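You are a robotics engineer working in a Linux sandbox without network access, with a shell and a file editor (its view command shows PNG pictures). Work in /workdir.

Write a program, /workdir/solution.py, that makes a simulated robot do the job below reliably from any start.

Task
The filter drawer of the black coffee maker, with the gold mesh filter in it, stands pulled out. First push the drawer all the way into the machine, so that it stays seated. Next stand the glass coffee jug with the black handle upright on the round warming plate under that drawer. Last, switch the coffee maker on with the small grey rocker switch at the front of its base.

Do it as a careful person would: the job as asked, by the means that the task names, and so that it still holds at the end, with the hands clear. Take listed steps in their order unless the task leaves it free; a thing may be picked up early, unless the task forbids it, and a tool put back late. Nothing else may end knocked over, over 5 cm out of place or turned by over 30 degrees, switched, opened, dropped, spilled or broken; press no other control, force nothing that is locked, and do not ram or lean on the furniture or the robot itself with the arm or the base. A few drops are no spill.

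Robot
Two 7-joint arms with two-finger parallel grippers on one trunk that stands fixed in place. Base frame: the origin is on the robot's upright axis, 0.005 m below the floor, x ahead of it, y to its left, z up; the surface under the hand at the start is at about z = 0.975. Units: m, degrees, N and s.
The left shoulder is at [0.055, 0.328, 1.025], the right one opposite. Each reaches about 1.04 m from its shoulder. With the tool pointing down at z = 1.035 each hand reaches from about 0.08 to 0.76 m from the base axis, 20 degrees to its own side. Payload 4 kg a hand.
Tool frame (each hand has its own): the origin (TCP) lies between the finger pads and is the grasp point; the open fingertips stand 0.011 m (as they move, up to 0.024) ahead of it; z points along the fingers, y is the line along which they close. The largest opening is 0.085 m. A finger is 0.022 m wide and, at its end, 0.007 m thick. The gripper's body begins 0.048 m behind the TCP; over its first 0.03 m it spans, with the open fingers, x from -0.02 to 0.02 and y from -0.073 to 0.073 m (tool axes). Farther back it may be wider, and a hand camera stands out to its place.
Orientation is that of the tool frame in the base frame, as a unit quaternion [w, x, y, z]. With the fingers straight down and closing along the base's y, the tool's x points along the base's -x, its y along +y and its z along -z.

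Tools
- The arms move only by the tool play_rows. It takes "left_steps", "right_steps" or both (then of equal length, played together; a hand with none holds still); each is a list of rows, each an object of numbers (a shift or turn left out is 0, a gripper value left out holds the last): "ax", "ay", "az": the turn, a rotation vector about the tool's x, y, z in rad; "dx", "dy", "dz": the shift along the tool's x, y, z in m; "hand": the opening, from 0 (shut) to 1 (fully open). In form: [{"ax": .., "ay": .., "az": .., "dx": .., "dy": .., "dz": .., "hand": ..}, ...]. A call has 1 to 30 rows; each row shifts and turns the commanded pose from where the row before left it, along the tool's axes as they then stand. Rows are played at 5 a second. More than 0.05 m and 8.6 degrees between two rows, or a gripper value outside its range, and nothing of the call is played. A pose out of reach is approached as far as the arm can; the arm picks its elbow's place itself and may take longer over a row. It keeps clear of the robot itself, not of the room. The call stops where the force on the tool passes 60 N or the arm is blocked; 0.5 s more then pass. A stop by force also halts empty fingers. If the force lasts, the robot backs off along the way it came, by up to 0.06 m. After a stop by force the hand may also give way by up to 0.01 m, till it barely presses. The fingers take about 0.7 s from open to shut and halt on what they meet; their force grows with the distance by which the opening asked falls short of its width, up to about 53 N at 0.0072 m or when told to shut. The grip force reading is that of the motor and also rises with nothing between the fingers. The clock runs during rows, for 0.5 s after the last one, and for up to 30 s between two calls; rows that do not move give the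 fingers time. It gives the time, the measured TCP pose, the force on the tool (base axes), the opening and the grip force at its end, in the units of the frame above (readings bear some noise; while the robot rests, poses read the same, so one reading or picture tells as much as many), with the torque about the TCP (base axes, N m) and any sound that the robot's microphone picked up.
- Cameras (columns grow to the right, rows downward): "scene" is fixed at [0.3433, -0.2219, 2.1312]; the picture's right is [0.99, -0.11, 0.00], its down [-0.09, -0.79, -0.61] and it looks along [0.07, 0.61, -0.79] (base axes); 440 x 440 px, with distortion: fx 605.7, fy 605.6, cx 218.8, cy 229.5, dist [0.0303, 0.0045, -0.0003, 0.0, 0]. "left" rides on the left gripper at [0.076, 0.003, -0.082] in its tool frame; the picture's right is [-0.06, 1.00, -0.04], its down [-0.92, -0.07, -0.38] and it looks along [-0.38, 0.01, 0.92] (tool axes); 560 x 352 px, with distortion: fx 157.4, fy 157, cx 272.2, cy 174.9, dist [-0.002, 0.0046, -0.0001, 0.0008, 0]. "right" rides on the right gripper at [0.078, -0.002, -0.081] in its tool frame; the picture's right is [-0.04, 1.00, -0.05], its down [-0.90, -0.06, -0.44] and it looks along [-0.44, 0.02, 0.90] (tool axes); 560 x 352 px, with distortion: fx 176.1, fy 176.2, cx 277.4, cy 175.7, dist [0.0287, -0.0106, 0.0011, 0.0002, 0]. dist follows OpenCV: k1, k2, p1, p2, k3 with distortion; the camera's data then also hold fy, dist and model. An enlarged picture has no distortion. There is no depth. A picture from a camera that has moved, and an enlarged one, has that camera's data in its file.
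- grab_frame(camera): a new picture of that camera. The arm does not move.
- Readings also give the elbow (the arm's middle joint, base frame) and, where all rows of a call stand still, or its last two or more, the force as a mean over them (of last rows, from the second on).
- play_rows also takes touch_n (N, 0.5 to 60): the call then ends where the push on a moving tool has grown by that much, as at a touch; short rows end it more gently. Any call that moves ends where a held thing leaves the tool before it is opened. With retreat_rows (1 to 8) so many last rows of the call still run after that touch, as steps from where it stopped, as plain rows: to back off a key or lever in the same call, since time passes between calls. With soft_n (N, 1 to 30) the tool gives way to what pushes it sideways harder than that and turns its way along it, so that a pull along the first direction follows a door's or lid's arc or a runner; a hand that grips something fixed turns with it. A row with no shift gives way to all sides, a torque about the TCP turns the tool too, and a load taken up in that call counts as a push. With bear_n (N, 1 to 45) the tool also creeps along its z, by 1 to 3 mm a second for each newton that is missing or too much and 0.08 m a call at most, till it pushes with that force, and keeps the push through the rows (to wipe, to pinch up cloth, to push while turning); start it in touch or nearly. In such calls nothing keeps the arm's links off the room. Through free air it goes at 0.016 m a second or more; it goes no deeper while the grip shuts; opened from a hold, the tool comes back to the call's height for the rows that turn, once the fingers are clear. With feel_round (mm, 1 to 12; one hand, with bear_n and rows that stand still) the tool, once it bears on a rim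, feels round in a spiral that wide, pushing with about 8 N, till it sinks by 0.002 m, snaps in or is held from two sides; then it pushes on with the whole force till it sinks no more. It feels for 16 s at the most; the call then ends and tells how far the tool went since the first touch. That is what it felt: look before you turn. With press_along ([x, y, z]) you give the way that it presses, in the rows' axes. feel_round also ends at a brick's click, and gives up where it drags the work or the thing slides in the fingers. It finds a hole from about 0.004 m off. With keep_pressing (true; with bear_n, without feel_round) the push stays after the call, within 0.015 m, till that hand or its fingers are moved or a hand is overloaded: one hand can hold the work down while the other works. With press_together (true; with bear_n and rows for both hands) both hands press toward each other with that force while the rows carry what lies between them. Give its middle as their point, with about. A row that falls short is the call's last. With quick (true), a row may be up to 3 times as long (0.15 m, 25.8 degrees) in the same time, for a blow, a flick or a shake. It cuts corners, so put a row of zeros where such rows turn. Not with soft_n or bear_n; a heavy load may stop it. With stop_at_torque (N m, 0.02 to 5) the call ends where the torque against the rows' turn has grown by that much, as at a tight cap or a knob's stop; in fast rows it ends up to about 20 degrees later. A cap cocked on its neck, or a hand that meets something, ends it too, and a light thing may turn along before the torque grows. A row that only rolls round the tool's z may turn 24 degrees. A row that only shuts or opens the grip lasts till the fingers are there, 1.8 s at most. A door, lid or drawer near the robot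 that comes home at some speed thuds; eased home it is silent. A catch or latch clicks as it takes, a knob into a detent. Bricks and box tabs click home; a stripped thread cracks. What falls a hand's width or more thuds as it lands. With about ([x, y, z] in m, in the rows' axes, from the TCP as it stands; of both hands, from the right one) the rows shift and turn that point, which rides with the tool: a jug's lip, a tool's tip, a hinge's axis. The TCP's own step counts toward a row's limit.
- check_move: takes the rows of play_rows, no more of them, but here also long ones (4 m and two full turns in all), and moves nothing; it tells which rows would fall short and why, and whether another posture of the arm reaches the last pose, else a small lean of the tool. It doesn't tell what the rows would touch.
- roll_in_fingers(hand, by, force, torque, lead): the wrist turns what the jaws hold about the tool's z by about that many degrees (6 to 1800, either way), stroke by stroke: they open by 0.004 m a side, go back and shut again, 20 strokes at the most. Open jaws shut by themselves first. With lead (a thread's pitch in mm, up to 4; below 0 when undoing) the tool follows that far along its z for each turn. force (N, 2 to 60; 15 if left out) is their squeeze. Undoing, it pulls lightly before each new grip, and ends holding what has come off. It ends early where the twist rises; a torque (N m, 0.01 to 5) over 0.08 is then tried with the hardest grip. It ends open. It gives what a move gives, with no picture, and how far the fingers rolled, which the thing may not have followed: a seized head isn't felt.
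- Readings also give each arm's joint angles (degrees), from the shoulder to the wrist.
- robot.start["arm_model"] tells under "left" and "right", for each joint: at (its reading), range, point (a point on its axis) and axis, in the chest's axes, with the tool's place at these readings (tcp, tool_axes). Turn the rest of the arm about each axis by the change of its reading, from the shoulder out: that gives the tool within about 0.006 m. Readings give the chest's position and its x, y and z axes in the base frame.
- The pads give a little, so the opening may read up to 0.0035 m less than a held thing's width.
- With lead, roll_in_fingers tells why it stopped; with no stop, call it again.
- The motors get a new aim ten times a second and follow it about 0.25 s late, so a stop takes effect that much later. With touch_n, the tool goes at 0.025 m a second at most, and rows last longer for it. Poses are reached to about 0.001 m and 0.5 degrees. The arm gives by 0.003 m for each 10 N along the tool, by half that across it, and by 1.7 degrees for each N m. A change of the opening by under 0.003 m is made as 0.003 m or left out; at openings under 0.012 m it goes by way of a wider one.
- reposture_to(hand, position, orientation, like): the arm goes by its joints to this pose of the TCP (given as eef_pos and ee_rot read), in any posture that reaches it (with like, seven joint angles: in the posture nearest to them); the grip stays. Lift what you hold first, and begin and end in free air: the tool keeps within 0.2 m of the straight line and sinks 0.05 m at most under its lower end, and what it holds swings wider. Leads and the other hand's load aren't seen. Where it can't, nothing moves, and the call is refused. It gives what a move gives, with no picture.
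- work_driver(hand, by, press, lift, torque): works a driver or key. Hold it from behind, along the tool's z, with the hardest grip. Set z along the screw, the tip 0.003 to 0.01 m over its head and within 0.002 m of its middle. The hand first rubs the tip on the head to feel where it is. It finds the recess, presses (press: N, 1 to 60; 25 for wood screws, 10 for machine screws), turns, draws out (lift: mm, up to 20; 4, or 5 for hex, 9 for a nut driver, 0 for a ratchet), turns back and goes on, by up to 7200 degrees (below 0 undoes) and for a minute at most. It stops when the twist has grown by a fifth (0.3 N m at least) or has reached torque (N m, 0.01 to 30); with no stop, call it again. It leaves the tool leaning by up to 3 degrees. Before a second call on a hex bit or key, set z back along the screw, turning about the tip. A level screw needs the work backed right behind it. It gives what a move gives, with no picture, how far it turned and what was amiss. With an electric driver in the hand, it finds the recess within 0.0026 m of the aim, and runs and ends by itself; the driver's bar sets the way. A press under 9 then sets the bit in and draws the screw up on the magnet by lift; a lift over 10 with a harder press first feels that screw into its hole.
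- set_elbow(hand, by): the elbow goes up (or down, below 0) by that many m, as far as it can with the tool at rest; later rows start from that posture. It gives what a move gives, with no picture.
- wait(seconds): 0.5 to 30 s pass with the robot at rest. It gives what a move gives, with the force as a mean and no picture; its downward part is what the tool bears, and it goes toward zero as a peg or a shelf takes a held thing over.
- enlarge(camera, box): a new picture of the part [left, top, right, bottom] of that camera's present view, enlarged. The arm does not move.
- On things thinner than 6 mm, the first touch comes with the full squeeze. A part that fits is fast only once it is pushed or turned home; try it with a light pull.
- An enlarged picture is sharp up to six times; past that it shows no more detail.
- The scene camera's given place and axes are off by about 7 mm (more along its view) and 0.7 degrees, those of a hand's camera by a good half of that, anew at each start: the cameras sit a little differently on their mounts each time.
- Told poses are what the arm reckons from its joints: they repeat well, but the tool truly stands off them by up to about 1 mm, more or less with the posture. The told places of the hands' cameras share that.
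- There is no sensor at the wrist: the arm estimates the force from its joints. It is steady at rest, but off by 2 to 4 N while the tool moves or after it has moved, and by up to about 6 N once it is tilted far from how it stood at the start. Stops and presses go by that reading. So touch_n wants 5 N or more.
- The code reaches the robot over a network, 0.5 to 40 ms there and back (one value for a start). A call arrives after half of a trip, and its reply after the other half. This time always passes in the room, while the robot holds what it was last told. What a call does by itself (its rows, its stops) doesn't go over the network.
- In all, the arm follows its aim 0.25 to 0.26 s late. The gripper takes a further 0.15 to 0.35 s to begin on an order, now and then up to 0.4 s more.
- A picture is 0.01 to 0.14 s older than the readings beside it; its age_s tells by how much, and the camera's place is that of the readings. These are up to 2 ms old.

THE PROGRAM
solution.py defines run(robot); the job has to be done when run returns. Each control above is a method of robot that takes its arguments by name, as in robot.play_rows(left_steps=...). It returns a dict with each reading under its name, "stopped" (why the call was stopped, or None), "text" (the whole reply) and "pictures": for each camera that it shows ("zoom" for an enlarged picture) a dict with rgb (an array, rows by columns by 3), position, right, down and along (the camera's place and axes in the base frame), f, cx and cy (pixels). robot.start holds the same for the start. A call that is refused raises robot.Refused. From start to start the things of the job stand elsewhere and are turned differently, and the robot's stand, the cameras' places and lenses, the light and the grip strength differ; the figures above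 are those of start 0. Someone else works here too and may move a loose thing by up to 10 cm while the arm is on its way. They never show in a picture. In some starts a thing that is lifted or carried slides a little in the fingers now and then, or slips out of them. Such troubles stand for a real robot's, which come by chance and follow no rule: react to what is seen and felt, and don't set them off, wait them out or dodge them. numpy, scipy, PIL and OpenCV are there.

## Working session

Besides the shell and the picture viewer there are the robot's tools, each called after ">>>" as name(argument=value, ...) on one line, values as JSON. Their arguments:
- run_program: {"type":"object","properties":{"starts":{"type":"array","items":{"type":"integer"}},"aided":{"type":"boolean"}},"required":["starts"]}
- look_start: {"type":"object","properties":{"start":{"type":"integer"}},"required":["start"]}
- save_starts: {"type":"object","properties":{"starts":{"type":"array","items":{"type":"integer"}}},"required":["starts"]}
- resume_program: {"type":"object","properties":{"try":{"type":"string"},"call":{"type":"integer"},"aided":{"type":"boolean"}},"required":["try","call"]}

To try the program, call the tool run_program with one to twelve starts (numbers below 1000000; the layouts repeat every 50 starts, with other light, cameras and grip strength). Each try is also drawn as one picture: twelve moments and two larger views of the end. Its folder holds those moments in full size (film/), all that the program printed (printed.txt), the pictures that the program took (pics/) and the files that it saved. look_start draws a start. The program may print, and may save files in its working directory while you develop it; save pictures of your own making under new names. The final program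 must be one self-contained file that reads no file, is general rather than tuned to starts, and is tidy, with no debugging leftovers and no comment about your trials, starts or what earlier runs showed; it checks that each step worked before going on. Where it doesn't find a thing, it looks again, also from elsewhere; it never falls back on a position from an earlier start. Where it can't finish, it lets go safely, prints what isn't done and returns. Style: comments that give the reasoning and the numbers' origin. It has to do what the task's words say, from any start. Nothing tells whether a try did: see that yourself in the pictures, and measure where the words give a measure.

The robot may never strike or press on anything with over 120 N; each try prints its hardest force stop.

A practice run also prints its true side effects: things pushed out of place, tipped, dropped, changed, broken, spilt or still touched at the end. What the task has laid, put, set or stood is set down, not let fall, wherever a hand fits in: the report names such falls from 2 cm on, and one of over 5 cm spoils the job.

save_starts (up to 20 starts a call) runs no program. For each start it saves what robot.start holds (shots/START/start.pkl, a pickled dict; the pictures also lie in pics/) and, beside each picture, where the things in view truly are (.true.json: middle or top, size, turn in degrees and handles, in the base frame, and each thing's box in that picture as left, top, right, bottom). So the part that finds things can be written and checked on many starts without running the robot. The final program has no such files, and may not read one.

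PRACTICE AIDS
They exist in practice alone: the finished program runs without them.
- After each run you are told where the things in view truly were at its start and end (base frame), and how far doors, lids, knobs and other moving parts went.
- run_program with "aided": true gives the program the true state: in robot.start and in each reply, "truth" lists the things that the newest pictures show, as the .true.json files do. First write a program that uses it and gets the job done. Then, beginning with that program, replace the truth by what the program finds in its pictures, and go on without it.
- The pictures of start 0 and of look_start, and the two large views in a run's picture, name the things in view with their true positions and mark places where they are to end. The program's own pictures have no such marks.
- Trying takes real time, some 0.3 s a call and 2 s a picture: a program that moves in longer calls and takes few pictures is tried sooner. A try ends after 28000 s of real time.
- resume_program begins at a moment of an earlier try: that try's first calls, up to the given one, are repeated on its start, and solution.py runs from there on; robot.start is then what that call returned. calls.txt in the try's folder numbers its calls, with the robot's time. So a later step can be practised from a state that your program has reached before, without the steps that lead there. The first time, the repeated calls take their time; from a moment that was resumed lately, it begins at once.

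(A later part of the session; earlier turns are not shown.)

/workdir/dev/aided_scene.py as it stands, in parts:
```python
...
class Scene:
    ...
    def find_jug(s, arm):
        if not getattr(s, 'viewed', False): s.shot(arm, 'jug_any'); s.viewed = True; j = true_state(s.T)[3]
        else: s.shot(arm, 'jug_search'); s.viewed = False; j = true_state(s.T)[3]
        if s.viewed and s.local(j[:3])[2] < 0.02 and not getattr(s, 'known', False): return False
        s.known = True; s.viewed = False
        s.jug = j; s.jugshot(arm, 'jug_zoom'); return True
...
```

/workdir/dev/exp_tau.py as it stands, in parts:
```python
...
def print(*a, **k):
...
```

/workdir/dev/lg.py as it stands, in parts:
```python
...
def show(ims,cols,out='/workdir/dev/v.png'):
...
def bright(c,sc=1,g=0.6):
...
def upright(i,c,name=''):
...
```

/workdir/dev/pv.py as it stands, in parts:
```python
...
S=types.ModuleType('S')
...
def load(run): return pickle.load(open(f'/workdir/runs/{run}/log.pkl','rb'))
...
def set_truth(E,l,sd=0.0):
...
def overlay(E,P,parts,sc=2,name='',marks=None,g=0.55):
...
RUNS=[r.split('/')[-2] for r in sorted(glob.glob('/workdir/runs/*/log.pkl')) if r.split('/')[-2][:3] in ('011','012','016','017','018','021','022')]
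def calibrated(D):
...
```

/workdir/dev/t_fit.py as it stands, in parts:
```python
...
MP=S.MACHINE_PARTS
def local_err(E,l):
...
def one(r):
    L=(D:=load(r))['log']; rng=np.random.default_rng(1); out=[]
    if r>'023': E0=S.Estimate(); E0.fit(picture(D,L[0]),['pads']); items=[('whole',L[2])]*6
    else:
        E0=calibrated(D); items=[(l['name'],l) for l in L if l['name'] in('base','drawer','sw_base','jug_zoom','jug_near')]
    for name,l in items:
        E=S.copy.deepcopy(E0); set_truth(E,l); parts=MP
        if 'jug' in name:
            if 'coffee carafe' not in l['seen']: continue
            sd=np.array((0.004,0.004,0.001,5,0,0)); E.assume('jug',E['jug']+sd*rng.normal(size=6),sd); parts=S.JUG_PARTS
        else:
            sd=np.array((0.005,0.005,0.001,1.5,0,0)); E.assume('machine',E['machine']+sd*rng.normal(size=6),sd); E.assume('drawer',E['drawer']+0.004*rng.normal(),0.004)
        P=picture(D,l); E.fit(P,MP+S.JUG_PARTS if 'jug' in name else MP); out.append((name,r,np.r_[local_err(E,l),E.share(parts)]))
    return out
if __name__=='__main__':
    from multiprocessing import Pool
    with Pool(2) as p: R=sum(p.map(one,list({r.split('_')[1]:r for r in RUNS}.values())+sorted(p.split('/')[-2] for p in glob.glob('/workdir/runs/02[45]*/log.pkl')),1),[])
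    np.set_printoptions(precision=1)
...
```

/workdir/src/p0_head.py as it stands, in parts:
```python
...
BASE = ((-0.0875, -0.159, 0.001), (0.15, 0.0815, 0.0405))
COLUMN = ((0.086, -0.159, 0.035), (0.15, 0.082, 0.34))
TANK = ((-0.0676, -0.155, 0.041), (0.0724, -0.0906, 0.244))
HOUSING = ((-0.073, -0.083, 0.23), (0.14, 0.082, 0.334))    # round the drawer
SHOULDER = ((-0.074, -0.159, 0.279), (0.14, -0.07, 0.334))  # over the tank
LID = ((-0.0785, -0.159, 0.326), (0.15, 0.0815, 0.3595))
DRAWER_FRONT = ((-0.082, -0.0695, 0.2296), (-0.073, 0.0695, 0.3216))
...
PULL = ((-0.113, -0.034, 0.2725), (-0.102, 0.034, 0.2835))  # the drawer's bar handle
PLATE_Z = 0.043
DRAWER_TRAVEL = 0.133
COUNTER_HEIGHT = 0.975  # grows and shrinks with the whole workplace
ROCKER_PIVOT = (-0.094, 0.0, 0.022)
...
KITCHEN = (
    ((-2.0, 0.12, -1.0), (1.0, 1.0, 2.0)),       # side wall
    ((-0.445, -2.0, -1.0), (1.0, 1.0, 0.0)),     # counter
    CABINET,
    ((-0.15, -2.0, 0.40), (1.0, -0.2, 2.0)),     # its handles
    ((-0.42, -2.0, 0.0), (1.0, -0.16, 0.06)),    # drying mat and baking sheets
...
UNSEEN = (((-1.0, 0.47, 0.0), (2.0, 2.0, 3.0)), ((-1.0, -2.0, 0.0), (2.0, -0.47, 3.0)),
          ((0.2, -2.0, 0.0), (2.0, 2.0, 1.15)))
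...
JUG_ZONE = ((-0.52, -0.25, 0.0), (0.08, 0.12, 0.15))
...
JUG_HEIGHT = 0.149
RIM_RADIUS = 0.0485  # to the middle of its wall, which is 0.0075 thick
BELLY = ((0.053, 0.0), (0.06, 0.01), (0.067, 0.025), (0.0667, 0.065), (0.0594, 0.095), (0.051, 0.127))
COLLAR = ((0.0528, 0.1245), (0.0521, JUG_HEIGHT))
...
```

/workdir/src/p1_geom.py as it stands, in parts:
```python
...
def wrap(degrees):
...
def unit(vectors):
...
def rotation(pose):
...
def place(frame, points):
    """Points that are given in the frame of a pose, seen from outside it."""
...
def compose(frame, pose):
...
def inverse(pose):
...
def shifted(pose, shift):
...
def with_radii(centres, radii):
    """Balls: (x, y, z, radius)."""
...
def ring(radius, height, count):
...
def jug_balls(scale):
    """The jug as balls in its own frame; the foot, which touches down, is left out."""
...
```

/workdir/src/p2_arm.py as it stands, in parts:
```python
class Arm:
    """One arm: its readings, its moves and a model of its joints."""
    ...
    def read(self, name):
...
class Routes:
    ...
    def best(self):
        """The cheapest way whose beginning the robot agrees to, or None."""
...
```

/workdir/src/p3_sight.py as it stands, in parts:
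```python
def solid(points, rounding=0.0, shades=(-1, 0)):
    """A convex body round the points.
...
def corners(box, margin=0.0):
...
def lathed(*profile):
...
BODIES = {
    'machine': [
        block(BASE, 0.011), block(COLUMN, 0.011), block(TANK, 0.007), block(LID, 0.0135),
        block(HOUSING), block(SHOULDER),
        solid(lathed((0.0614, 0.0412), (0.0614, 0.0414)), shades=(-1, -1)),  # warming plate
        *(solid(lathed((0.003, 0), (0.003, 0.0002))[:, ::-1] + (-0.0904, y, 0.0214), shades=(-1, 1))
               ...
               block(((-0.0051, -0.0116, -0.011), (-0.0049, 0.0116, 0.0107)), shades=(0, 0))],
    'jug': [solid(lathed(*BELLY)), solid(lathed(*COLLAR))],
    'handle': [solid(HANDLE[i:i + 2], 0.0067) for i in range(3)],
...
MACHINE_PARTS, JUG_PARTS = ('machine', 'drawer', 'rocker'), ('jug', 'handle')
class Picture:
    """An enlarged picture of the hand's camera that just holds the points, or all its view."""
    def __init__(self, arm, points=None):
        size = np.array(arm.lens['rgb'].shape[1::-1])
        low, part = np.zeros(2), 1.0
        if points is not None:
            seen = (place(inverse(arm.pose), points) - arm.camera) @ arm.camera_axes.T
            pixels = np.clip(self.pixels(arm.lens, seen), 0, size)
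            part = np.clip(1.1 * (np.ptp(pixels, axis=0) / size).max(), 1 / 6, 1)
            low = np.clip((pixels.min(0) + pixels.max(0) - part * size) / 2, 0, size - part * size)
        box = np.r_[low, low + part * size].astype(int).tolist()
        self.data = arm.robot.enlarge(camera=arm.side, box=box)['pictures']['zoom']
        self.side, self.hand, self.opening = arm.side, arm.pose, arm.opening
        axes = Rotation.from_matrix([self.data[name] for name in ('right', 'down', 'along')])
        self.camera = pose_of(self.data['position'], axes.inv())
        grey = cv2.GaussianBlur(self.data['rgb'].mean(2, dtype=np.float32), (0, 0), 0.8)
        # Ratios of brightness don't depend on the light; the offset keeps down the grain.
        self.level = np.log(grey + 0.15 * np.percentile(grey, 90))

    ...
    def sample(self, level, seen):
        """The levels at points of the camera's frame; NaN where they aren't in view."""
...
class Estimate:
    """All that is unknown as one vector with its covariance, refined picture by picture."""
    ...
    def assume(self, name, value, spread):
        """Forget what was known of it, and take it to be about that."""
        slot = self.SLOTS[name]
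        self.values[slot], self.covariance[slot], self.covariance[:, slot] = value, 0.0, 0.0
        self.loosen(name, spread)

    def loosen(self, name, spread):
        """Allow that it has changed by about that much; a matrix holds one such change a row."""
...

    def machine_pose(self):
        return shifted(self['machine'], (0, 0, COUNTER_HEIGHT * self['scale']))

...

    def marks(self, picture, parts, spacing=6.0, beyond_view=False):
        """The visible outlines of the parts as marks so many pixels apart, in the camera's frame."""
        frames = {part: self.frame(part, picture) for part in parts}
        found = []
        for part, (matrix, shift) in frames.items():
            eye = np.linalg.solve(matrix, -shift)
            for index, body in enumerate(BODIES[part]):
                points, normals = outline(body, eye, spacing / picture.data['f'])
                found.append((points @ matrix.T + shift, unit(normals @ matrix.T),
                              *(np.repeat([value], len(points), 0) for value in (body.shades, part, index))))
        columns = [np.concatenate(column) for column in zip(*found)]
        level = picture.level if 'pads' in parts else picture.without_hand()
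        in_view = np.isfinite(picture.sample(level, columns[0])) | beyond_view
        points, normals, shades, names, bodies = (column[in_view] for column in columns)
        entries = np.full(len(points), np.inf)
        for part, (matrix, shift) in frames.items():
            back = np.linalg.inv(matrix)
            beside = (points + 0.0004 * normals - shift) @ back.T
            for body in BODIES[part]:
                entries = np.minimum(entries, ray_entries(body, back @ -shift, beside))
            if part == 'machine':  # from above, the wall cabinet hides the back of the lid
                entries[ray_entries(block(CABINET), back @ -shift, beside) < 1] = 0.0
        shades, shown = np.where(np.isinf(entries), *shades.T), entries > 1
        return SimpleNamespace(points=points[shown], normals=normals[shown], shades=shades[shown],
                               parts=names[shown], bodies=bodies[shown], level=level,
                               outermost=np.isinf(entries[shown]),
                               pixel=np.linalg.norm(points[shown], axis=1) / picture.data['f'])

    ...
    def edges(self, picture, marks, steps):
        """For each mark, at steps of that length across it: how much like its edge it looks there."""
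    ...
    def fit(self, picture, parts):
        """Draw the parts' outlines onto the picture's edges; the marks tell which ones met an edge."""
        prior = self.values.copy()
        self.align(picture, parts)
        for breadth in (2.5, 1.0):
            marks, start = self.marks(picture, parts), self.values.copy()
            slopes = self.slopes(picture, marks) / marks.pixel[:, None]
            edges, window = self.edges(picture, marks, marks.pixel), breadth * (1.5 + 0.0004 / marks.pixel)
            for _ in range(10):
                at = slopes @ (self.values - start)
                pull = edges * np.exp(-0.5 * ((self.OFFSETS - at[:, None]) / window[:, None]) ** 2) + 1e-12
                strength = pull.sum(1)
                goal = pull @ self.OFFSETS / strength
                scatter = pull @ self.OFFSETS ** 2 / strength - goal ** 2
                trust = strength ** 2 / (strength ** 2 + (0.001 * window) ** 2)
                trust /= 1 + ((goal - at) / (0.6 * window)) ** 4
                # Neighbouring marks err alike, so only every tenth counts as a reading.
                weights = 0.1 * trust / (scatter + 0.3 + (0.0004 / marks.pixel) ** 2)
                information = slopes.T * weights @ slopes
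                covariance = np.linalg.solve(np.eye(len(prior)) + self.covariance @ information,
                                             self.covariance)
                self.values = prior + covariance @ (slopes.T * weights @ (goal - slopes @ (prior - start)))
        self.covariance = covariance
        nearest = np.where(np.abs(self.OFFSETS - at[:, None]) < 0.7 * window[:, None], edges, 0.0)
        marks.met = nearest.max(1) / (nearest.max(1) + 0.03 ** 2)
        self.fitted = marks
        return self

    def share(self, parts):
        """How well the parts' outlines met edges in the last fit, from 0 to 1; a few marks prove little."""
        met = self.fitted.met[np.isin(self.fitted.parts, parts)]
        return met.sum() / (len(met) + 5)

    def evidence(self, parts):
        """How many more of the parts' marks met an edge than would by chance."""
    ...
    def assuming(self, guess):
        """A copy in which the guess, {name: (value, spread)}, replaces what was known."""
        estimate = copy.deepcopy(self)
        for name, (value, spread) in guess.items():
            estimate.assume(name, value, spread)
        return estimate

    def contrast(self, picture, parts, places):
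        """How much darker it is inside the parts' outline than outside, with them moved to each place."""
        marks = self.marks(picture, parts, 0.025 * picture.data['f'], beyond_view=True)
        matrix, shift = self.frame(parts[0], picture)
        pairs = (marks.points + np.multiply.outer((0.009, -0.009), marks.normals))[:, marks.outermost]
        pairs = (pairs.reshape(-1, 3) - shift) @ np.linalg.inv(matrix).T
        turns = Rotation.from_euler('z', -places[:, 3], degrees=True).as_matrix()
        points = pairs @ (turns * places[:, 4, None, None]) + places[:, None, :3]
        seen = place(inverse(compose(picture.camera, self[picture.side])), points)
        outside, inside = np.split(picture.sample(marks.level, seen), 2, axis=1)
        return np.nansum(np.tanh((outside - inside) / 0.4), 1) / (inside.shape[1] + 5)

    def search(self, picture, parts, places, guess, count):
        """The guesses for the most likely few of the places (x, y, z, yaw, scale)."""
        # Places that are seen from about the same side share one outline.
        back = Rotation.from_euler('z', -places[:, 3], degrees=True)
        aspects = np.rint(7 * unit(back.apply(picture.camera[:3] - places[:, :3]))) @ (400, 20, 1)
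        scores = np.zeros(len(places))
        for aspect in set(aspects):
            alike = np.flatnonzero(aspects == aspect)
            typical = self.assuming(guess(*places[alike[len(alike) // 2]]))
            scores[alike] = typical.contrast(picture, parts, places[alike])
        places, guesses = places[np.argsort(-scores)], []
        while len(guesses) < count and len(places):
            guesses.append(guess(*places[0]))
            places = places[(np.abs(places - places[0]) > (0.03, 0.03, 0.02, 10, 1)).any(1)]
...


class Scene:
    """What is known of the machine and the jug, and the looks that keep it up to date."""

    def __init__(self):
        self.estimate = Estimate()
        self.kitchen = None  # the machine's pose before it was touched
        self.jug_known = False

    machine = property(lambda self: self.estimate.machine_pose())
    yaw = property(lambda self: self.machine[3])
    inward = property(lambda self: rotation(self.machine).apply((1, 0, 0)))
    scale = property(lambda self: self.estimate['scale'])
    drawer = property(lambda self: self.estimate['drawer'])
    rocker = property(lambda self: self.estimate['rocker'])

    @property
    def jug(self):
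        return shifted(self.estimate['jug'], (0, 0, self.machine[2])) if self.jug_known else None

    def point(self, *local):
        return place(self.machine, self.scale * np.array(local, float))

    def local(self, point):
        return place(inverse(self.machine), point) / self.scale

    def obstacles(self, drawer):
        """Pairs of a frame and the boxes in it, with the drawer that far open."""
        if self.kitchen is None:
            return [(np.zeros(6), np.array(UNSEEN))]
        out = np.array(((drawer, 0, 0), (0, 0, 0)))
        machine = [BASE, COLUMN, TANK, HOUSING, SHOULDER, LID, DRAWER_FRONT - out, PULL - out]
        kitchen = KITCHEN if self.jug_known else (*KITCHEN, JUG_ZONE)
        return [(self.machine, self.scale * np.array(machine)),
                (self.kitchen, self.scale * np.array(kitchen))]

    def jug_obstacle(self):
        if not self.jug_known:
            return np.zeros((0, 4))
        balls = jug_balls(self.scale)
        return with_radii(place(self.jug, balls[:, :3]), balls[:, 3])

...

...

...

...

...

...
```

```bash
cd /workdir; sed -i 's/for breadth in (2.5, 1.0)/for breadth in (1.5, 1.0)/' src/p3_sight.py; python3 - <<'E'
s=open('src/p3_sight.py').read()
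a=s.index("class Scene:")
s=s[:a]+'''class Scene:
    """What is known of the machine and the jug, and the looks that keep it up to date."""
    FOUND = 0.68  # share of an outline on edges: about 0.85 where it belongs, 0.5 by chance

    def __init__(self):
        self.estimate = Estimate()
        self.estimate.assume('drawer', 0.92 * DRAWER_TRAVEL, 0.01)  # it "stands pulled out"
        self.kitchen = None  # the machine's pose before it was touched
        self.jug_known = False

    machine = property(lambda self: self.estimate.pose('machine'))
    jug = property(lambda self: self.estimate.pose('jug'))
    yaw = property(lambda self: self.machine[3])
    inward = property(lambda self: rotation(self.machine).apply((1, 0, 0)))
    scale = property(lambda self: self.estimate['scale'])
    drawer = property(lambda self: self.estimate['drawer'])
    rocker = property(lambda self: self.estimate['rocker'])
    parts = property(lambda self: MACHINE_PARTS + JUG_PARTS * self.jug_known)

    def point(self, *local):
        return place(self.machine, self.scale * np.array(local, float))

    def local(self, point):
        return place(inverse(self.machine), point) / self.scale

    def obstacles(self, drawer):
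        """Pairs of a frame and the boxes in it, with the drawer that far open."""
        if self.kitchen is None:
            return [(np.zeros(6), np.array(UNSEEN))]
        out = np.array(((drawer, 0, 0), (0, 0, 0)))
        machine = [BASE, COLUMN, TANK, HOUSING, SHOULDER, LID, DRAWER_FRONT - out, PULL - out]
        kitchen = KITCHEN if self.jug_known else (*KITCHEN, JUG_ZONE)
        return [(self.machine, self.scale * np.array(machine)),
                (self.kitchen, self.scale * np.array(kitchen))]

    def jug_obstacle(self):
        if not self.jug_known:
            return np.zeros((0, 4))
        balls = jug_balls(self.scale)
        return with_radii(place(self.jug, balls[:, :3]), balls[:, 3])

    def expect_jug(self, pose, spread=(0.006, 0.006, 0.002, 6, 0, 0)):
        self.estimate.assume('jug', shifted(pose, (0, 0, -self.machine[2])), spread)

    def fits(self, picture, parts, guesses, judged):
        """A fit from each guess; the first is the one that suits the judged parts best."""
        fits = [self.estimate.assuming(guess).fit(picture, parts) for guess in guesses]
        return sorted(fits, key=lambda fit: -fit.evidence(judged))

    def accept(self, fit, *checks):
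        """Take the fit over if it lays each of those groups of parts on edges."""
        good = all(fit.share(parts) > self.FOUND for parts in checks)
        if good:
            self.estimate = fit
        return good

    def see_pads(self, arm):
        """The open fingers' pads are a known target that shows how the camera sits on its mount."""
        pads = np.concatenate([body.corners for body in BODIES['pads']])
        self.estimate.fit(Picture(arm, place(arm.pose, 1.3 * pads)), ['pads'])

    def find_machine(self, arm):
        """Search all of the counter that the robot can reach, in any kitchen's size."""
        def guess(x, y, z, yaw, scale, doubt=0.02):
            return {'machine': ((x, y, 0, yaw, 0, 0), (doubt, doubt, 0.007, 250 * doubt, 0, 0)),
                    'scale': (scale, doubt), 'drawer': (self.drawer, 0.01)}

        grid = itertools.product(np.arange(0.55, 1.1, 0.025), np.arange(-0.7, 0.7, 0.016),
                                 range(-50, 51, 10), np.arange(0.85, 1.08, 0.02))
        places = np.array([(x, y, COUNTER_HEIGHT * scale, yaw, scale) for x, y, yaw, scale in grid])
        picture = Picture(arm)
        guesses = self.estimate.search(picture, MACHINE_PARTS, places, guess, 20)
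        fits = self.fits(picture, MACHINE_PARTS, guesses, MACHINE_PARTS)
        # The whole view tells the direction; distance and yaw take an enlarged one.
        picture = Picture(arm, fits[0].bounds(MACHINE_PARTS, 0.04))
        fits = self.fits(picture, MACHINE_PARTS, guesses, MACHINE_PARTS)
        for doubt in (0.02, 0.012, 0.007):
            guesses = [guess(*fit['machine'][:4] + (0, 0, 0, turn * doubt), fit['scale'], doubt)
                       for fit in fits[:3] for turn in (-400, 0, 400)]
            fits = self.fits(picture, MACHINE_PARTS, guesses, MACHINE_PARTS)
        return self.accept(fits[0], MACHINE_PARTS) and self.see_machine(arm)

    def machine_guesses(self, doubt):
        """From three yaws, since the tank's edges are easily taken for the column's."""
        self.estimate.loosen('machine', (doubt, doubt, 0.0005, 1.5, 0, 0))
        return [{'machine': (self.estimate['machine'] + (0, 0, 0, turn, 0, 0), None)} for turn in (-3, 0, 3)]

    def see_machine(self, arm, doubt=0.002):
        """See how far the drawer is open, and where the machine is, which may be that far off."""
        picture = Picture(arm, self.estimate.assuming({'drawer': (DRAWER_TRAVEL, 0)}).bounds(MACHINE_PARTS))
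        guesses = [{**guess, 'drawer': (opening, 0.008)} for guess in self.machine_guesses(doubt)
                   for opening in np.linspace(0, DRAWER_TRAVEL, 9)]
        if not self.accept(self.fits(picture, self.parts, guesses, MACHINE_PARTS)[0], ['machine'], ['drawer']):
            return False
        self.estimate.loosen('drawer', 0.002)
        head = np.r_[self.estimate.bounds(['drawer']), self.point(*corners(LID)[:4])]
        for points in (self.point(*corners(BASE, 0.015)), head):
            self.estimate.fit(Picture(arm, points), self.parts)
        return True

    def find_jug(self, arm):
        """Search the counter before the machine for the jug's body, then all round it for the handle."""
        def guess(x, y, z, heading, turn):
            return {'jug': ((x, y, z, heading, 0, 0), (0.006, 0.006, 0.001, turn, 0, 0))}

        spots = self.point(*itertools.product(np.arange(-0.5, -0.13, 0.006), np.arange(-0.22, 0.1, 0.006), [0]))
        places, picture = np.c_[spots, np.tile((0, self.scale), (len(spots), 1))], Picture(arm)
        guesses = self.estimate.search(picture, ['jug'], places, lambda x, y, *_: guess(x, y, 0, 0, 0), 6)
        guesses.append(guess(*self.machine[:2], self.scale * PLATE_Z, 0, 0))
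        body = self.fits(picture, (*MACHINE_PARTS, 'jug'), guesses, ['jug'])[0]
        picture = Picture(arm, np.r_[body.bounds(['jug']), place(body.pose('jug'), ring(0.11, 0.13, 12))])
        guesses = [guess(*body['jug'][:3], heading, 7) for heading in range(0, 360, 18)]
        fit = self.fits(picture, MACHINE_PARTS + JUG_PARTS, guesses, JUG_PARTS)[0]
        self.jug_known = self.accept(fit, ['jug'], ['handle'])
        return self.jug_known

    def see_jug(self, arm):
        """Look for the jug where it is expected."""
        picture = Picture(arm, self.estimate.bounds(JUG_PARTS))
        return self.accept(self.estimate.assuming({}).fit(picture, self.parts), ['jug'], JUG_PARTS)

    def see_held_jug(self, arm, hold):
        """Between the pads the jug mostly slides along them and pivots about the closing line."""
        jug = compose(arm.pose, inverse(hold))
        slips = [compose(compose(arm.pose, slip), inverse(hold)) - jug
                 for slip in np.diag((0.003, 0.001, 0.003, 2, 2, 5))]
        self.expect_jug(jug, wrap(slips))
        return self.see_jug(arm)

    def see_switch(self, arm, doubt=0.002):
        """See where the base is, which may be that far off, and how the rocker stands."""
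        picture = Picture(arm, self.point(*corners(((-0.1, -0.16, 0), (0, 0.08, 0.045)), 0.015)))
        self.estimate.assume('rocker', 0, 10)
        fits = self.fits(picture, self.parts, self.machine_guesses(doubt), MACHINE_PARTS)
        if not self.accept(fits[0], MACHINE_PARTS):
            return False
        picture = Picture(arm, self.point(*corners(((-0.105, -0.065, -0.005), (-0.085, 0.025, 0.048)))))
        guesses = [{'rocker': (angle, 6)} for angle in (-12, 0, 12)]
        return self.accept(self.fits(picture, self.parts, guesses, ['rocker'])[0], ['rocker'])
'''
a=s.index("    def machine_pose(self)"); b=s.index("    def marks(self")
s=s[:a]+'''    def pose(self, part):
        scale = self['scale']
        machine = shifted(self['machine'], (0, 0, COUNTER_HEIGHT * scale))
        if part in JUG_PARTS:
            return shifted(self['jug'], (0, 0, machine[2]))
        if part == 'drawer':
            return np.r_[place(machine, (-scale * self['drawer'], 0, 0)), machine[3:]]
        if part == 'rocker':
            return np.r_[place(machine, scale * np.array(ROCKER_PIVOT)), machine[3], 0, self['rocker']]
        return machine

    def bounds(self, parts, margin=0.015):
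        """Points round the parts, that far out."""
        return np.concatenate([place(self.pose(part), self['scale'] * body.corners) + margin * step
                               for part in parts for body in BODIES[part]
                               for step in np.r_[np.eye(3), -np.eye(3)]])

    def frame(self, part, picture):
        """The matrix and the shift that take a part's points into the camera's frame."""
        pose, scale = (picture.hand, 1.0) if part == 'pads' else (self.pose(part), self['scale'])
        pose = compose(inverse(compose(picture.camera, self[picture.side])), pose)
        return scale * rotation(pose).as_matrix(), pose[:3]

'''+s[b:]
s=s.replace('''        """Forget what was known of it, and take it to be about that."""
        slot = self.SLOTS[name]
        self.values[slot], self.covariance[slot], self.covariance[:, slot] = value, 0.0, 0.0
        self.loosen(name, spread)
''','''        """Take it to be about that; with a spread, forget what was known of it."""
        slot = self.SLOTS[name]
        self.values[slot] = value
        if spread is not None:
            self.covariance[slot], self.covariance[:, slot] = 0.0, 0.0
            self.loosen(name, spread)
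''')
s=s.replace("""        estimate = copy.deepcopy(self)
        for name""","""        estimate = copy.copy(self)
        estimate.values, estimate.covariance = self.values.copy(), self.covariance.copy()
        for name""")
open('src/p3_sight.py','w').write(s)
E
cat >> dev/pv.py <<'E'
S.Estimate.machine_pose=lambda self:self.pose('machine')
def replay_arm(D,*ls):
    it=iter(ls); l=ls[0]; a=S.Arm(NS(start=D['start']),l['side'])
    return NS(lens=a.lens,camera=a.camera,camera_axes=a.camera_axes,side=l['side'],pose=l['pose'],opening=l['opening'],robot=NS(enlarge=lambda **k:{'pictures':{'zoom':next(it)['pic']}}))
SHARES=[]
_acc=S.Scene.accept
def _accept(self,fit,*checks): SHARES.append([round(float(fit.share(p)),2) for p in checks]); self.last=fit; return _acc(self,fit,*checks)
S.Scene.accept=_accept
def pmap(f,items):
    from multiprocessing import Pool
    with Pool(2) as p: return p.map(f,items,1)
LATEST=list({r.split('_')[1]:r for r in RUNS}.values())
E
cat > dev/t_jug.py <<'E'
from t_fit import *
def one(r):
    L=(D:=load(r))['log']; E0=calibrated(D); out=[]; rng=np.random.default_rng(0)
    for i,l in enumerate(L[:-1]):
        sc=S.Scene(); sc.estimate=S.copy.deepcopy(E0); set_truth(sc.estimate,l,0.001)
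        if l['name'] in('jug_any','jug_search') and L[i+1]['name']=='jug_zoom':
            on=sc.estimate['jug'][2]>0.02; ok=sc.find_jug(replay_arm(D,l,L[i+1])); out.append((l['name']+'_plate'*int(on),r,i,ok,np.r_[local_err(sc.last,L[i+1])[6:],SHARES[-1]]))
        if l['name'] in('jug_near','jug_zoom'):
            for far in (0.003,0.03,0.07):
                set_truth(sc.estimate,l,0.001); sc.jug_known=True; a=rng.uniform(0,6.3); sc.expect_jug(S.shifted(sc.jug,far*np.array((np.cos(a),np.sin(a),0))))
                ok=sc.see_jug(replay_arm(D,l)); out.append((f"{l['name']}{far}",r,i,ok,np.r_[local_err(sc.last,l)[6:],SHARES[-1]]))
    return out
if __name__=='__main__':
    R=sum(pmap(one,LATEST),[])
    for name in sorted({x[0] for x in R}):
        X=[x for x in R if x[0]==name]; A=np.array([x[4] for x in X]); ok=np.array([x[3] for x in X]); right=(A[:,0]<8)&(np.abs(A[:,1])<8)
        print(name,len(X),'right&ok',(ok&right).sum(),'right&no',(~ok&right).sum(),'WRONG&ok',(ok&~right).sum(),'share right',np.sort(A[right,2:].min(1))[:4],'wrong',np.sort(A[~right,2:].min(1))[-4:])
        for x,o,g in zip(X,ok,right):
            if (o and not g) or ('search' in name and not o): print('    ',*x[1:])
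E
cd dev; OMP_NUM_THREADS=1 timeout 560 python3 t_jug.py 2>&1 | tail -50
```

```text
jug_any 25 right&ok 20 right&no 1 WRONG&ok 0 share right [0.65 0.74 0.75 0.79] wrong [0. 0. 0. 0.]
jug_any_plate 17 right&ok 17 right&no 0 WRONG&ok 0 share right [0.77 0.78 0.79 0.79] wrong []
jug_near0.003 47 right&ok 47 right&no 0 WRONG&ok 0 share right [0.69 0.72 0.72 0.73] wrong []
jug_near0.03 47 right&ok 9 right&no 2 WRONG&ok 0 share right [0.63 0.64 0.7  0.75] wrong [0.63 0.64 0.66 0.67]
jug_near0.07 47 right&ok 0 right&no 0 WRONG&ok 0 share right [] wrong [0.43 0.45 0.51 0.52]
jug_search 22 right&ok 17 right&no 1 WRONG&ok 0 share right [0.61 0.68 0.72 0.74] wrong [0.   0.4  0.45 0.62]
     022_start13 11 False [0.72 5.2  0.77 0.61]
     017_start15 11 False [203.98 129.6    0.67   0.  ]
     017_start8 11 False [207.79   8.11   0.56   0.4 ]
     022_start1 11 False [220.49  38.3    0.5    0.45]
     022_start19 11 False [180.45 118.76   0.64   0.62]
jug_zoom0.003 64 right&ok 64 right&no 0 WRONG&ok 0 share right [0.7  0.75 0.75 0.75] wrong []
jug_zoom0.03 64 right&ok 14 right&no 6 WRONG&ok 2 share right [0.46 0.53 0.58 0.59] wrong [0.67 0.67 0.74 0.82]
     018_start0 26 True [20.49 -0.95  0.74  0.78]
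     021_start27 26 True [22.79  1.28  0.82  0.86]
jug_zoom0.07 64 right&ok 0 right&no 0 WRONG&ok 0 share right [] wrong [0.59 0.61 0.65 0.66]
```

```bash
cd /workdir/dev; cat > /tmp/a.py <<'E'
import sys; sys.path.insert(0,'/workdir/dev')
from t_fit import *
ims=[]
for r,i in (('017_start15',11),('017_start8',11),('022_start1',11),('022_start19',11),('022_start13',12),('021_start27',26)):
    L=(D:=load(r))['log']; E=calibrated(D); set_truth(E,L[i]); ims.append(overlay(E,picture(D,L[i]),MP+S.JUG_PARTS,0.9,r))
show(ims,3)
E
OMP_NUM_THREADS=1 timeout 560 python3 /tmp/a.py
```

```text
(no output)
```

View /workdir/dev/v.png

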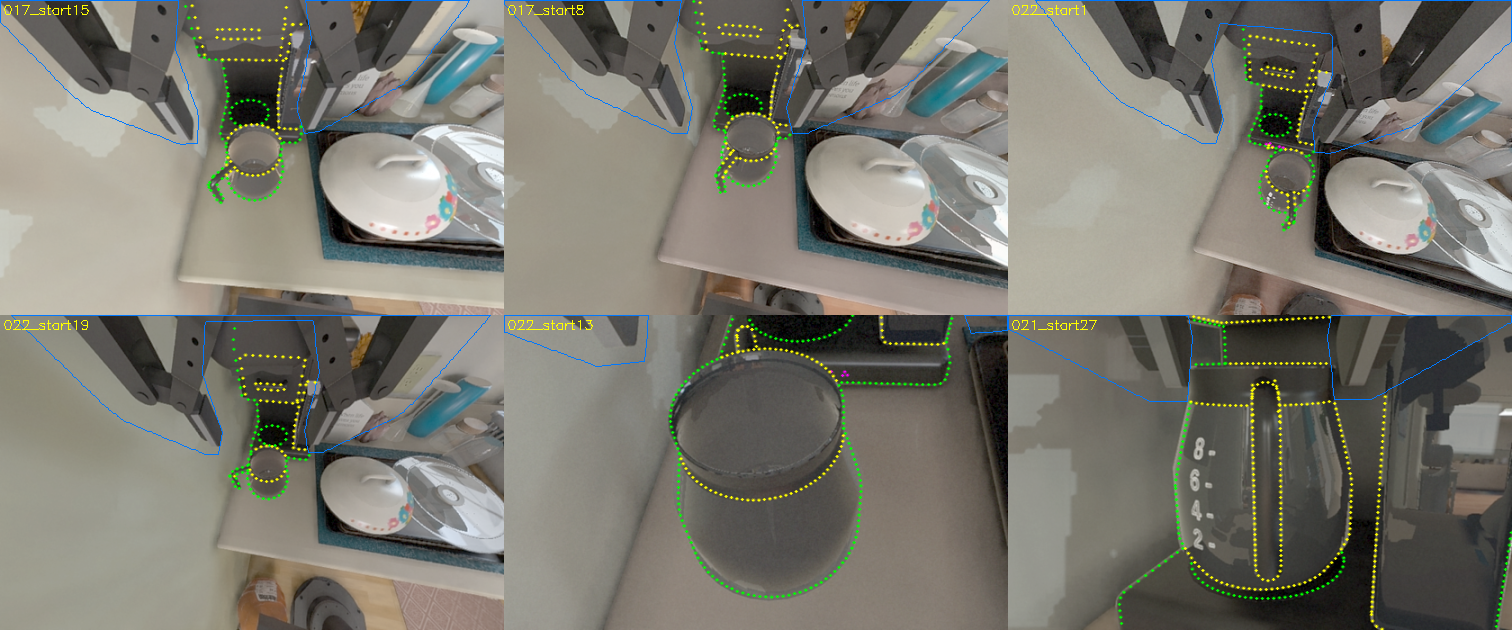

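```bash
cd /workdir; python3 - <<'E'
s=open('src/p3_sight.py').read()
s=s.replace("def contrast(self, picture, parts, places):","def contrast(self, picture, parts, places, reach):")
s=s.replace("np.multiply.outer((0.009, -0.009), marks.normals))[:, marks.outermost]","np.multiply.outer((reach, -reach), marks.normals))[:, marks.shades < 0]")
s=s.replace("def search(self, picture, parts, places, guess, count):","def search(self, picture, parts, places, guess, reach, count):")
s=s.replace("typical.contrast(picture, parts, places[alike])","typical.contrast(picture, parts, places[alike], reach)")
s=s.replace("places, guess, 20)","places, guess, 0.009, 20)").replace("guess(x, y, 0, 0, 0), 6)","guess(x, y, 0, 0, 0), 0.0035, 8)")
s=s.replace("np.arange(-0.5, -0.13, 0.006), np.arange(-0.22, 0.1, 0.006)","np.arange(-0.5, -0.13, 0.004), np.arange(-0.2, 0.09, 0.004)")
s=s.replace("        body = self.fits(picture, (*MACHINE_PARTS, 'jug'), guesses, ['jug'])[0]\n","        self.dbg = guesses, self.fits(picture, (*MACHINE_PARTS, 'jug'), guesses, ['jug'])\n        body = self.dbg[1][0]\n")
open('src/p3_sight.py','w').write(s)
E
cd dev; cat > /tmp/a.py <<'E'
import sys; sys.path.insert(0,'/workdir/dev')
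from t_fit import *
def one(r):
    L=(D:=load(r))['log']; E0=calibrated(D); out=[]
    for i,l in enumerate(L[:-1]):
        sc=S.Scene(); sc.estimate=S.copy.deepcopy(E0); set_truth(sc.estimate,l,0.001); j=sc.jug
        if l['name'] in('jug_search',) and L[i+1]['name']=='jug_zoom':
            sc.find_jug(replay_arm(D,l,L[i+1])); g,f=sc.dbg
            a=[n for n,x in enumerate(g) if np.linalg.norm(x['jug'][0][:2]-j[:2])<0.012]; b=[n for n,x in enumerate(f) if np.linalg.norm(x['jug'][:2]-j[:2])<0.012]
            out.append(f"{r[9:]}{a}{b}")
    return out
if __name__=='__main__':
    print(*sum(pmap(one,LATEST),[]))
    ims=[]
    for r in ('018_start0','021_start27'):
        l=(D:=load(r))['log'][26]; E0=calibrated(D); best=None
        for a in np.arange(0,6.3,0.4):
            sc=S.Scene(); sc.estimate=S.copy.deepcopy(E0); set_truth(sc.estimate,l,0.001); sc.jug_known=True; sc.expect_jug(S.shifted(sc.jug,0.03*np.array((np.cos(a),np.sin(a),0))))
            sc.see_jug(replay_arm(D,l)); e=local_err(sc.last,l)[6]; print(round(e),SHARES[-1][0],end=', ')
            if e>10 and (best is None or SHARES[-1][0]>best[0]): best=SHARES[-1][0],sc.last
        print(); ims.append(overlay(best[1],picture(D,l),MP,1.3,r,best[1].fitted))
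    show(ims,2)
E
OMP_NUM_THREADS=1 timeout 560 python3 /tmp/a.py
```

```text
0[0][0] 37[0][0] 39[0][0] 12[0][0] 13[2][0] 13[][] 27[0][0] 34[0][0] 5[0][0] 15[][] 18[0][0] 18[0][0] 31[0][0] 31[][] 63[][0] 8[][] 8[0][0] 1[5][0] 19[][] 19[0][0] 24[0][0] 6[0][0]
20 0.74, 23 0.7, 22 0.69, 9 0.68, 1 0.78, 17 0.43, 21 0.42, 12 0.58, 23 0.5, 30 0.52, 25 0.56, 21 0.55, 18 0.56, 18 0.51, 12 0.71, 19 0.73, 
22 0.8, 23 0.82, 22 0.8, 19 0.74, 2 0.83, 17 0.49, 21 0.43, 26 0.48, 29 0.51, 2 0.76, 2 0.8, 10 0.57, 17 0.48, 16 0.51, 19 0.51, 14 0.68, 
```

View /workdir/dev/v.png

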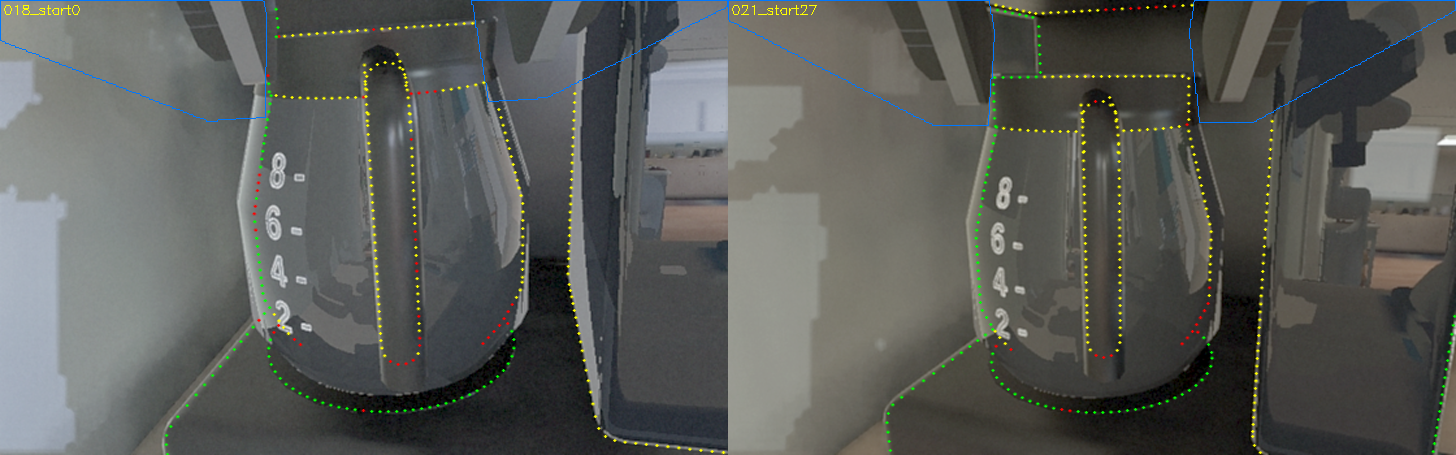

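```bash
cd /workdir/dev; cat > /tmp/a.py <<'E'
import sys; sys.path.insert(0,'/workdir/dev')
from t_fit import *
ims=[]
for r,n in (('017_start15',0),('017_start8',0),('022_start19',0),('017_start31',1),('022_start13',1),('022_start1',0),('022_start37',0),('012_start34',0)):
    L=(D:=load(r))['log']; i=[i for i,l in enumerate(L) if l['name']=='jug_search'][n]; c=L[i+1]['pic']; im=upright(bright(c,0.9,0.6),c)[:,80:430].copy(); cv2.putText(im,r,(3,14),0,0.45,(0,255,255),1); ims.append(im)
show(ims,4)
E
OMP_NUM_THREADS=1 timeout 560 python3 /tmp/a.py
```

```text
(no output)
```

View /workdir/dev/v.png

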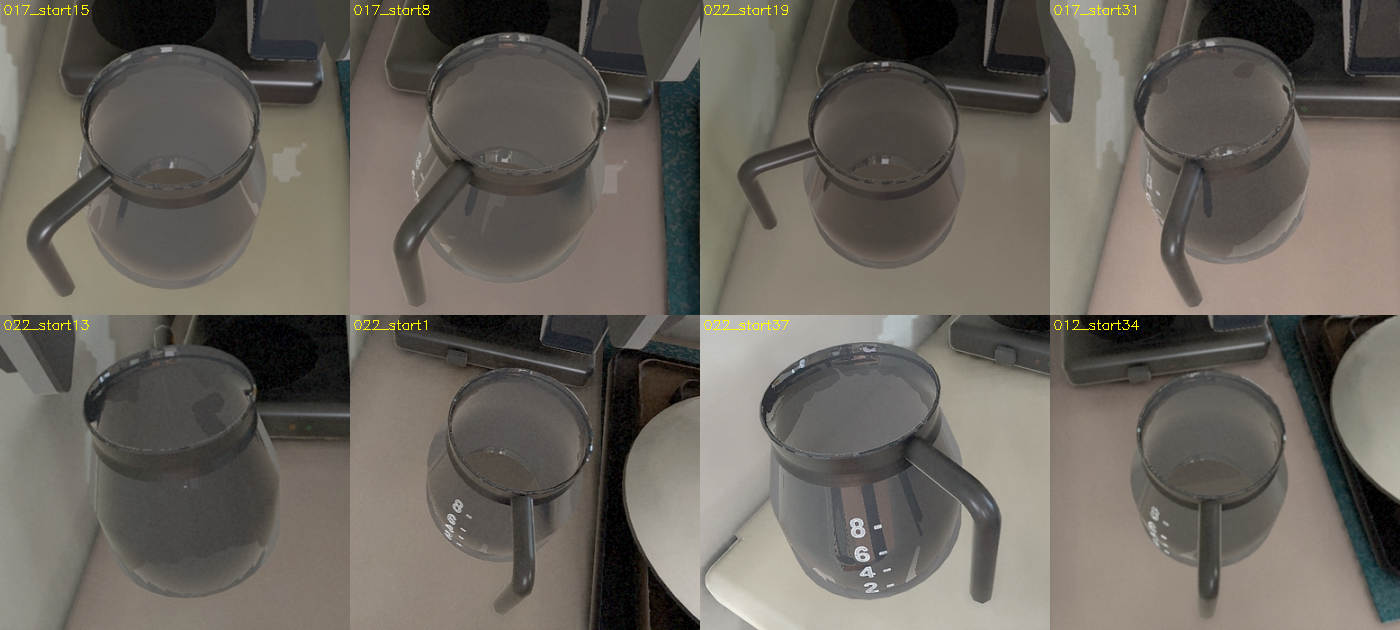

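```bash
cd /workdir; cp src/p3_sight.py /tmp/p3_b.py; python3 - <<'E'
s=open('src/p3_sight.py').read()
a=s.index("    def contrast("); b=s.index("    def search(")
s=s[:a]+'''    def contrast(self, picture, parts, places, reach):
        """With the parts at each place: how much more the brightness changes across their outline than along it."""
        marks = self.marks(picture, parts, 0.025 * picture.data['f'], beyond_view=True)
        matrix, shift = self.frame(parts[0], picture)
        steps = reach * np.array([marks.normals, unit(np.cross(marks.normals, marks.points))])
        probes = (marks.points + np.array([steps, -steps]) - shift).reshape(-1, 3) @ np.linalg.inv(matrix).T
        turns = Rotation.from_euler('z', -places[:, 3], degrees=True).as_matrix()
        points = probes @ (turns * places[:, 4, None, None]) + places[:, None, :3]
        seen = place(inverse(compose(picture.camera, self[picture.side])), points)
        change = np.subtract(*np.split(picture.sample(marks.level, seen), 2, axis=1))
        across, along = np.split(np.tanh(np.abs(change) / (40 * reach)), 2, axis=1)
        return np.nansum(across - along, 1) / (len(marks.points) + 5)

'''+s[b:]
s=s.replace("(len(met) + 5)","(len(met) + 2)")
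s=s.replace("'jug': [solid(lathed(*BELLY)), solid(lathed(*COLLAR))],","""'jug': [solid(lathed(*BELLY), shades=(0, 0)), solid(lathed(*COLLAR)),
            solid(lathed((RIM_RADIUS, JUG_HEIGHT), (RIM_RADIUS, JUG_HEIGHT + 0.0005)), shades=(0, 0))],""")
s=s.replace("0.0035, 8)","0.003, 8)")
open('src/p3_sight.py','w').write(s)
E
cd dev; cat > t_guess.py <<'E'
from t_fit import *
def one(r):
    L=(D:=load(r))['log']; E0=calibrated(D); out=[]
    for i,l in enumerate(L[:-1]):
        sc=S.Scene(); sc.estimate=S.copy.deepcopy(E0); set_truth(sc.estimate,l,0.001); j=sc.jug
        if l['name'] in('jug_search',) and L[i+1]['name']=='jug_zoom':
            sc.find_jug(replay_arm(D,l,L[i+1])); g,f=sc.dbg
            a=[n for n,x in enumerate(g) if np.linalg.norm(x['jug'][0][:2]-j[:2])<0.012]; b=[n for n,x in enumerate(f) if np.linalg.norm(x['jug'][:2]-j[:2])<0.012]
            out.append(f"{r[9:]}{a}{b}")
    return out
if __name__=='__main__': print(*sum(pmap(one,LATEST),[]))
E
cat > t_search.py <<'E'
from t_fit import *
def one(a):
    r,i=a; L=(D:=load(r))['log']; sc=S.Scene(); t=time.time(); SHARES.clear()
    sc.see_pads(replay_arm(D,L[0])); F=[]; _f=sc.fits
    def fits(*a): F.append(_f(*a)); return F[-1]
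    sc.fits=fits; sc.see_machine=lambda arm:True
    P=picture(D,L[i]); P2=picture(D,L[2]); it=iter((P,P2)); keep=S.Picture; S.Picture=lambda *a:next(it); ok=sc.find_machine(None); S.Picture=keep
    e1=local_err(sc.last,L[2])[:5]; ok=ok and S.Scene.see_machine(sc,replay_arm(D,*L[2:5]))
    return f"{r[9:]} {ok} {local_err(F[0][0],L[2])[:4].round()} {e1.round()} {local_err(sc.estimate,L[2])[:5].round(1)} {SHARES} {time.time()-t:.0f}s"
if __name__=='__main__': print(*pmap(one,[(p.split('/')[-2],i) for p in sorted(glob.glob('/workdir/runs/02[45]*/log.pkl')) for i in (1,5)]),sep='\n')
E
OMP_NUM_THREADS=1 timeout 200 python3 t_guess.py; OMP_NUM_THREADS=1 timeout 100 python3 t_fit.py | grep jug;  OMP_NUM_THREADS=1 timeout 300 python3 t_search.py
```

```text
0[0][0] 37[0][0] 39[0][0] 12[0][0] 13[0][0] 13[0][0] 27[0][0] 34[0][0] 5[][0, 1] 15[0][0] 18[0][0] 18[0][0] 31[0][0] 31[0][0] 63[0][0] 8[0][0] 8[0][0] 1[0][0] 19[0][0] 19[0][0] 24[0][0] 6[0][0]
jug_near  47 [1.3 0.3] [3.7 0.9] [5.6 5.7] share 0.82 0.85 0.89
jug_zoom  64 [0.8 0.3] [1.9 0.6] [5.2 1.3] share 0.79 0.84 0.90
5 True [-15.  -2.   4.   6.] [ 2.  1. -1.  0. -1.] [ 3.6  0.9 -1.1  0.3  0.1] [[0.87], [0.85, 0.9]] 18s
5 True [-0.  1. -3. -2.] [ 2.  1. -1.  0. -1.] [ 3.6  0.9 -1.   0.3  0. ] [[0.87], [0.85, 0.9]] 18s
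13 True [-4.  2. -2.  3.] [ 0.  1. -0.  0.  0.] [-0.5  1.4  0.7  0.2  0. ] [[0.83], [0.8, 0.88]] 18s
13 True [-5. -0. -3.  0.] [ 0.  1. -0.  0.  0.] [-0.4  1.4  0.7  0.2 -0. ] [[0.83], [0.8, 0.88]] 18s
17 True [-8. -2.  7.  3.] [-1.  0.  5.  1.  1.] [-3.1  0.3  4.5  0.4 -0.9] [[0.85], [0.84, 0.93]] 16s
17 True [-7. -3.  6.  1.] [-1.  0.  5.  1.  1.] [-3.1  0.3  4.5  0.4 -0.9] [[0.85], [0.84, 0.93]] 17s
24 True [-6.  4. -2.  4.] [-2.  2. -2.  1. -3.] [ 0.8  1.9 -1.3  0.8 -0.8] [[0.87], [0.86, 0.88]] 16s
24 True [-3.  2. -3.  0.] [-2.  2. -2.  1. -3.] [ 0.8  1.9 -1.3  0.8 -0.8] [[0.87], [0.86, 0.88]] 16s
30 True [-16.   1.   4.   4.] [ 1.  2.  0.  1. -0.] [2.3 0.9 0.9 0.5 0.3] [[0.9], [0.88, 0.92]] 15s
30 True [ 17.   8. -12.  -2.] [ 1.  2.  0.  1. -0.] [2.3 0.9 0.9 0.5 0.3] [[0.9], [0.88, 0.92]] 15s
37 True [-19.  -0.  -0.   1.] [-2.  1. -1. -0. -7.] [1.5 0.8 3.7 0.2 0.8] [[0.77], [0.82, 0.73]] 15s
37 True [17.  4. -6.  0.] [-2.  1. -1. -0. -7.] [1.5 0.8 3.7 0.2 0.8] [[0.77], [0.82, 0.73]] 15s
6 True [-3.  3. -5.  3.] [-0.  3. -1.  0. -2.] [ 0.7  2.1 -0.7  0.4 -0.8] [[0.88], [0.87, 0.9]] 16s
6 True [-7. -1.  0.  0.] [-1.  3. -1.  1. -2.] [ 0.5  2.6 -0.6  0.4 -0.8] [[0.88], [0.87, 0.9]] 16s
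8 True [20.  7. -4.  1.] [ 1.  3. -2.  0. -2.] [-0.   2.9 -1.7  0.5 -2.5] [[0.81], [0.78, 0.93]] 16s
8 True [-7.  3. -0. 12.] [ 1.  3. -2.  0. -2.] [-0.   2.9 -1.7  0.5 -2.5] [[0.81], [0.78, 0.93]] 16s
```

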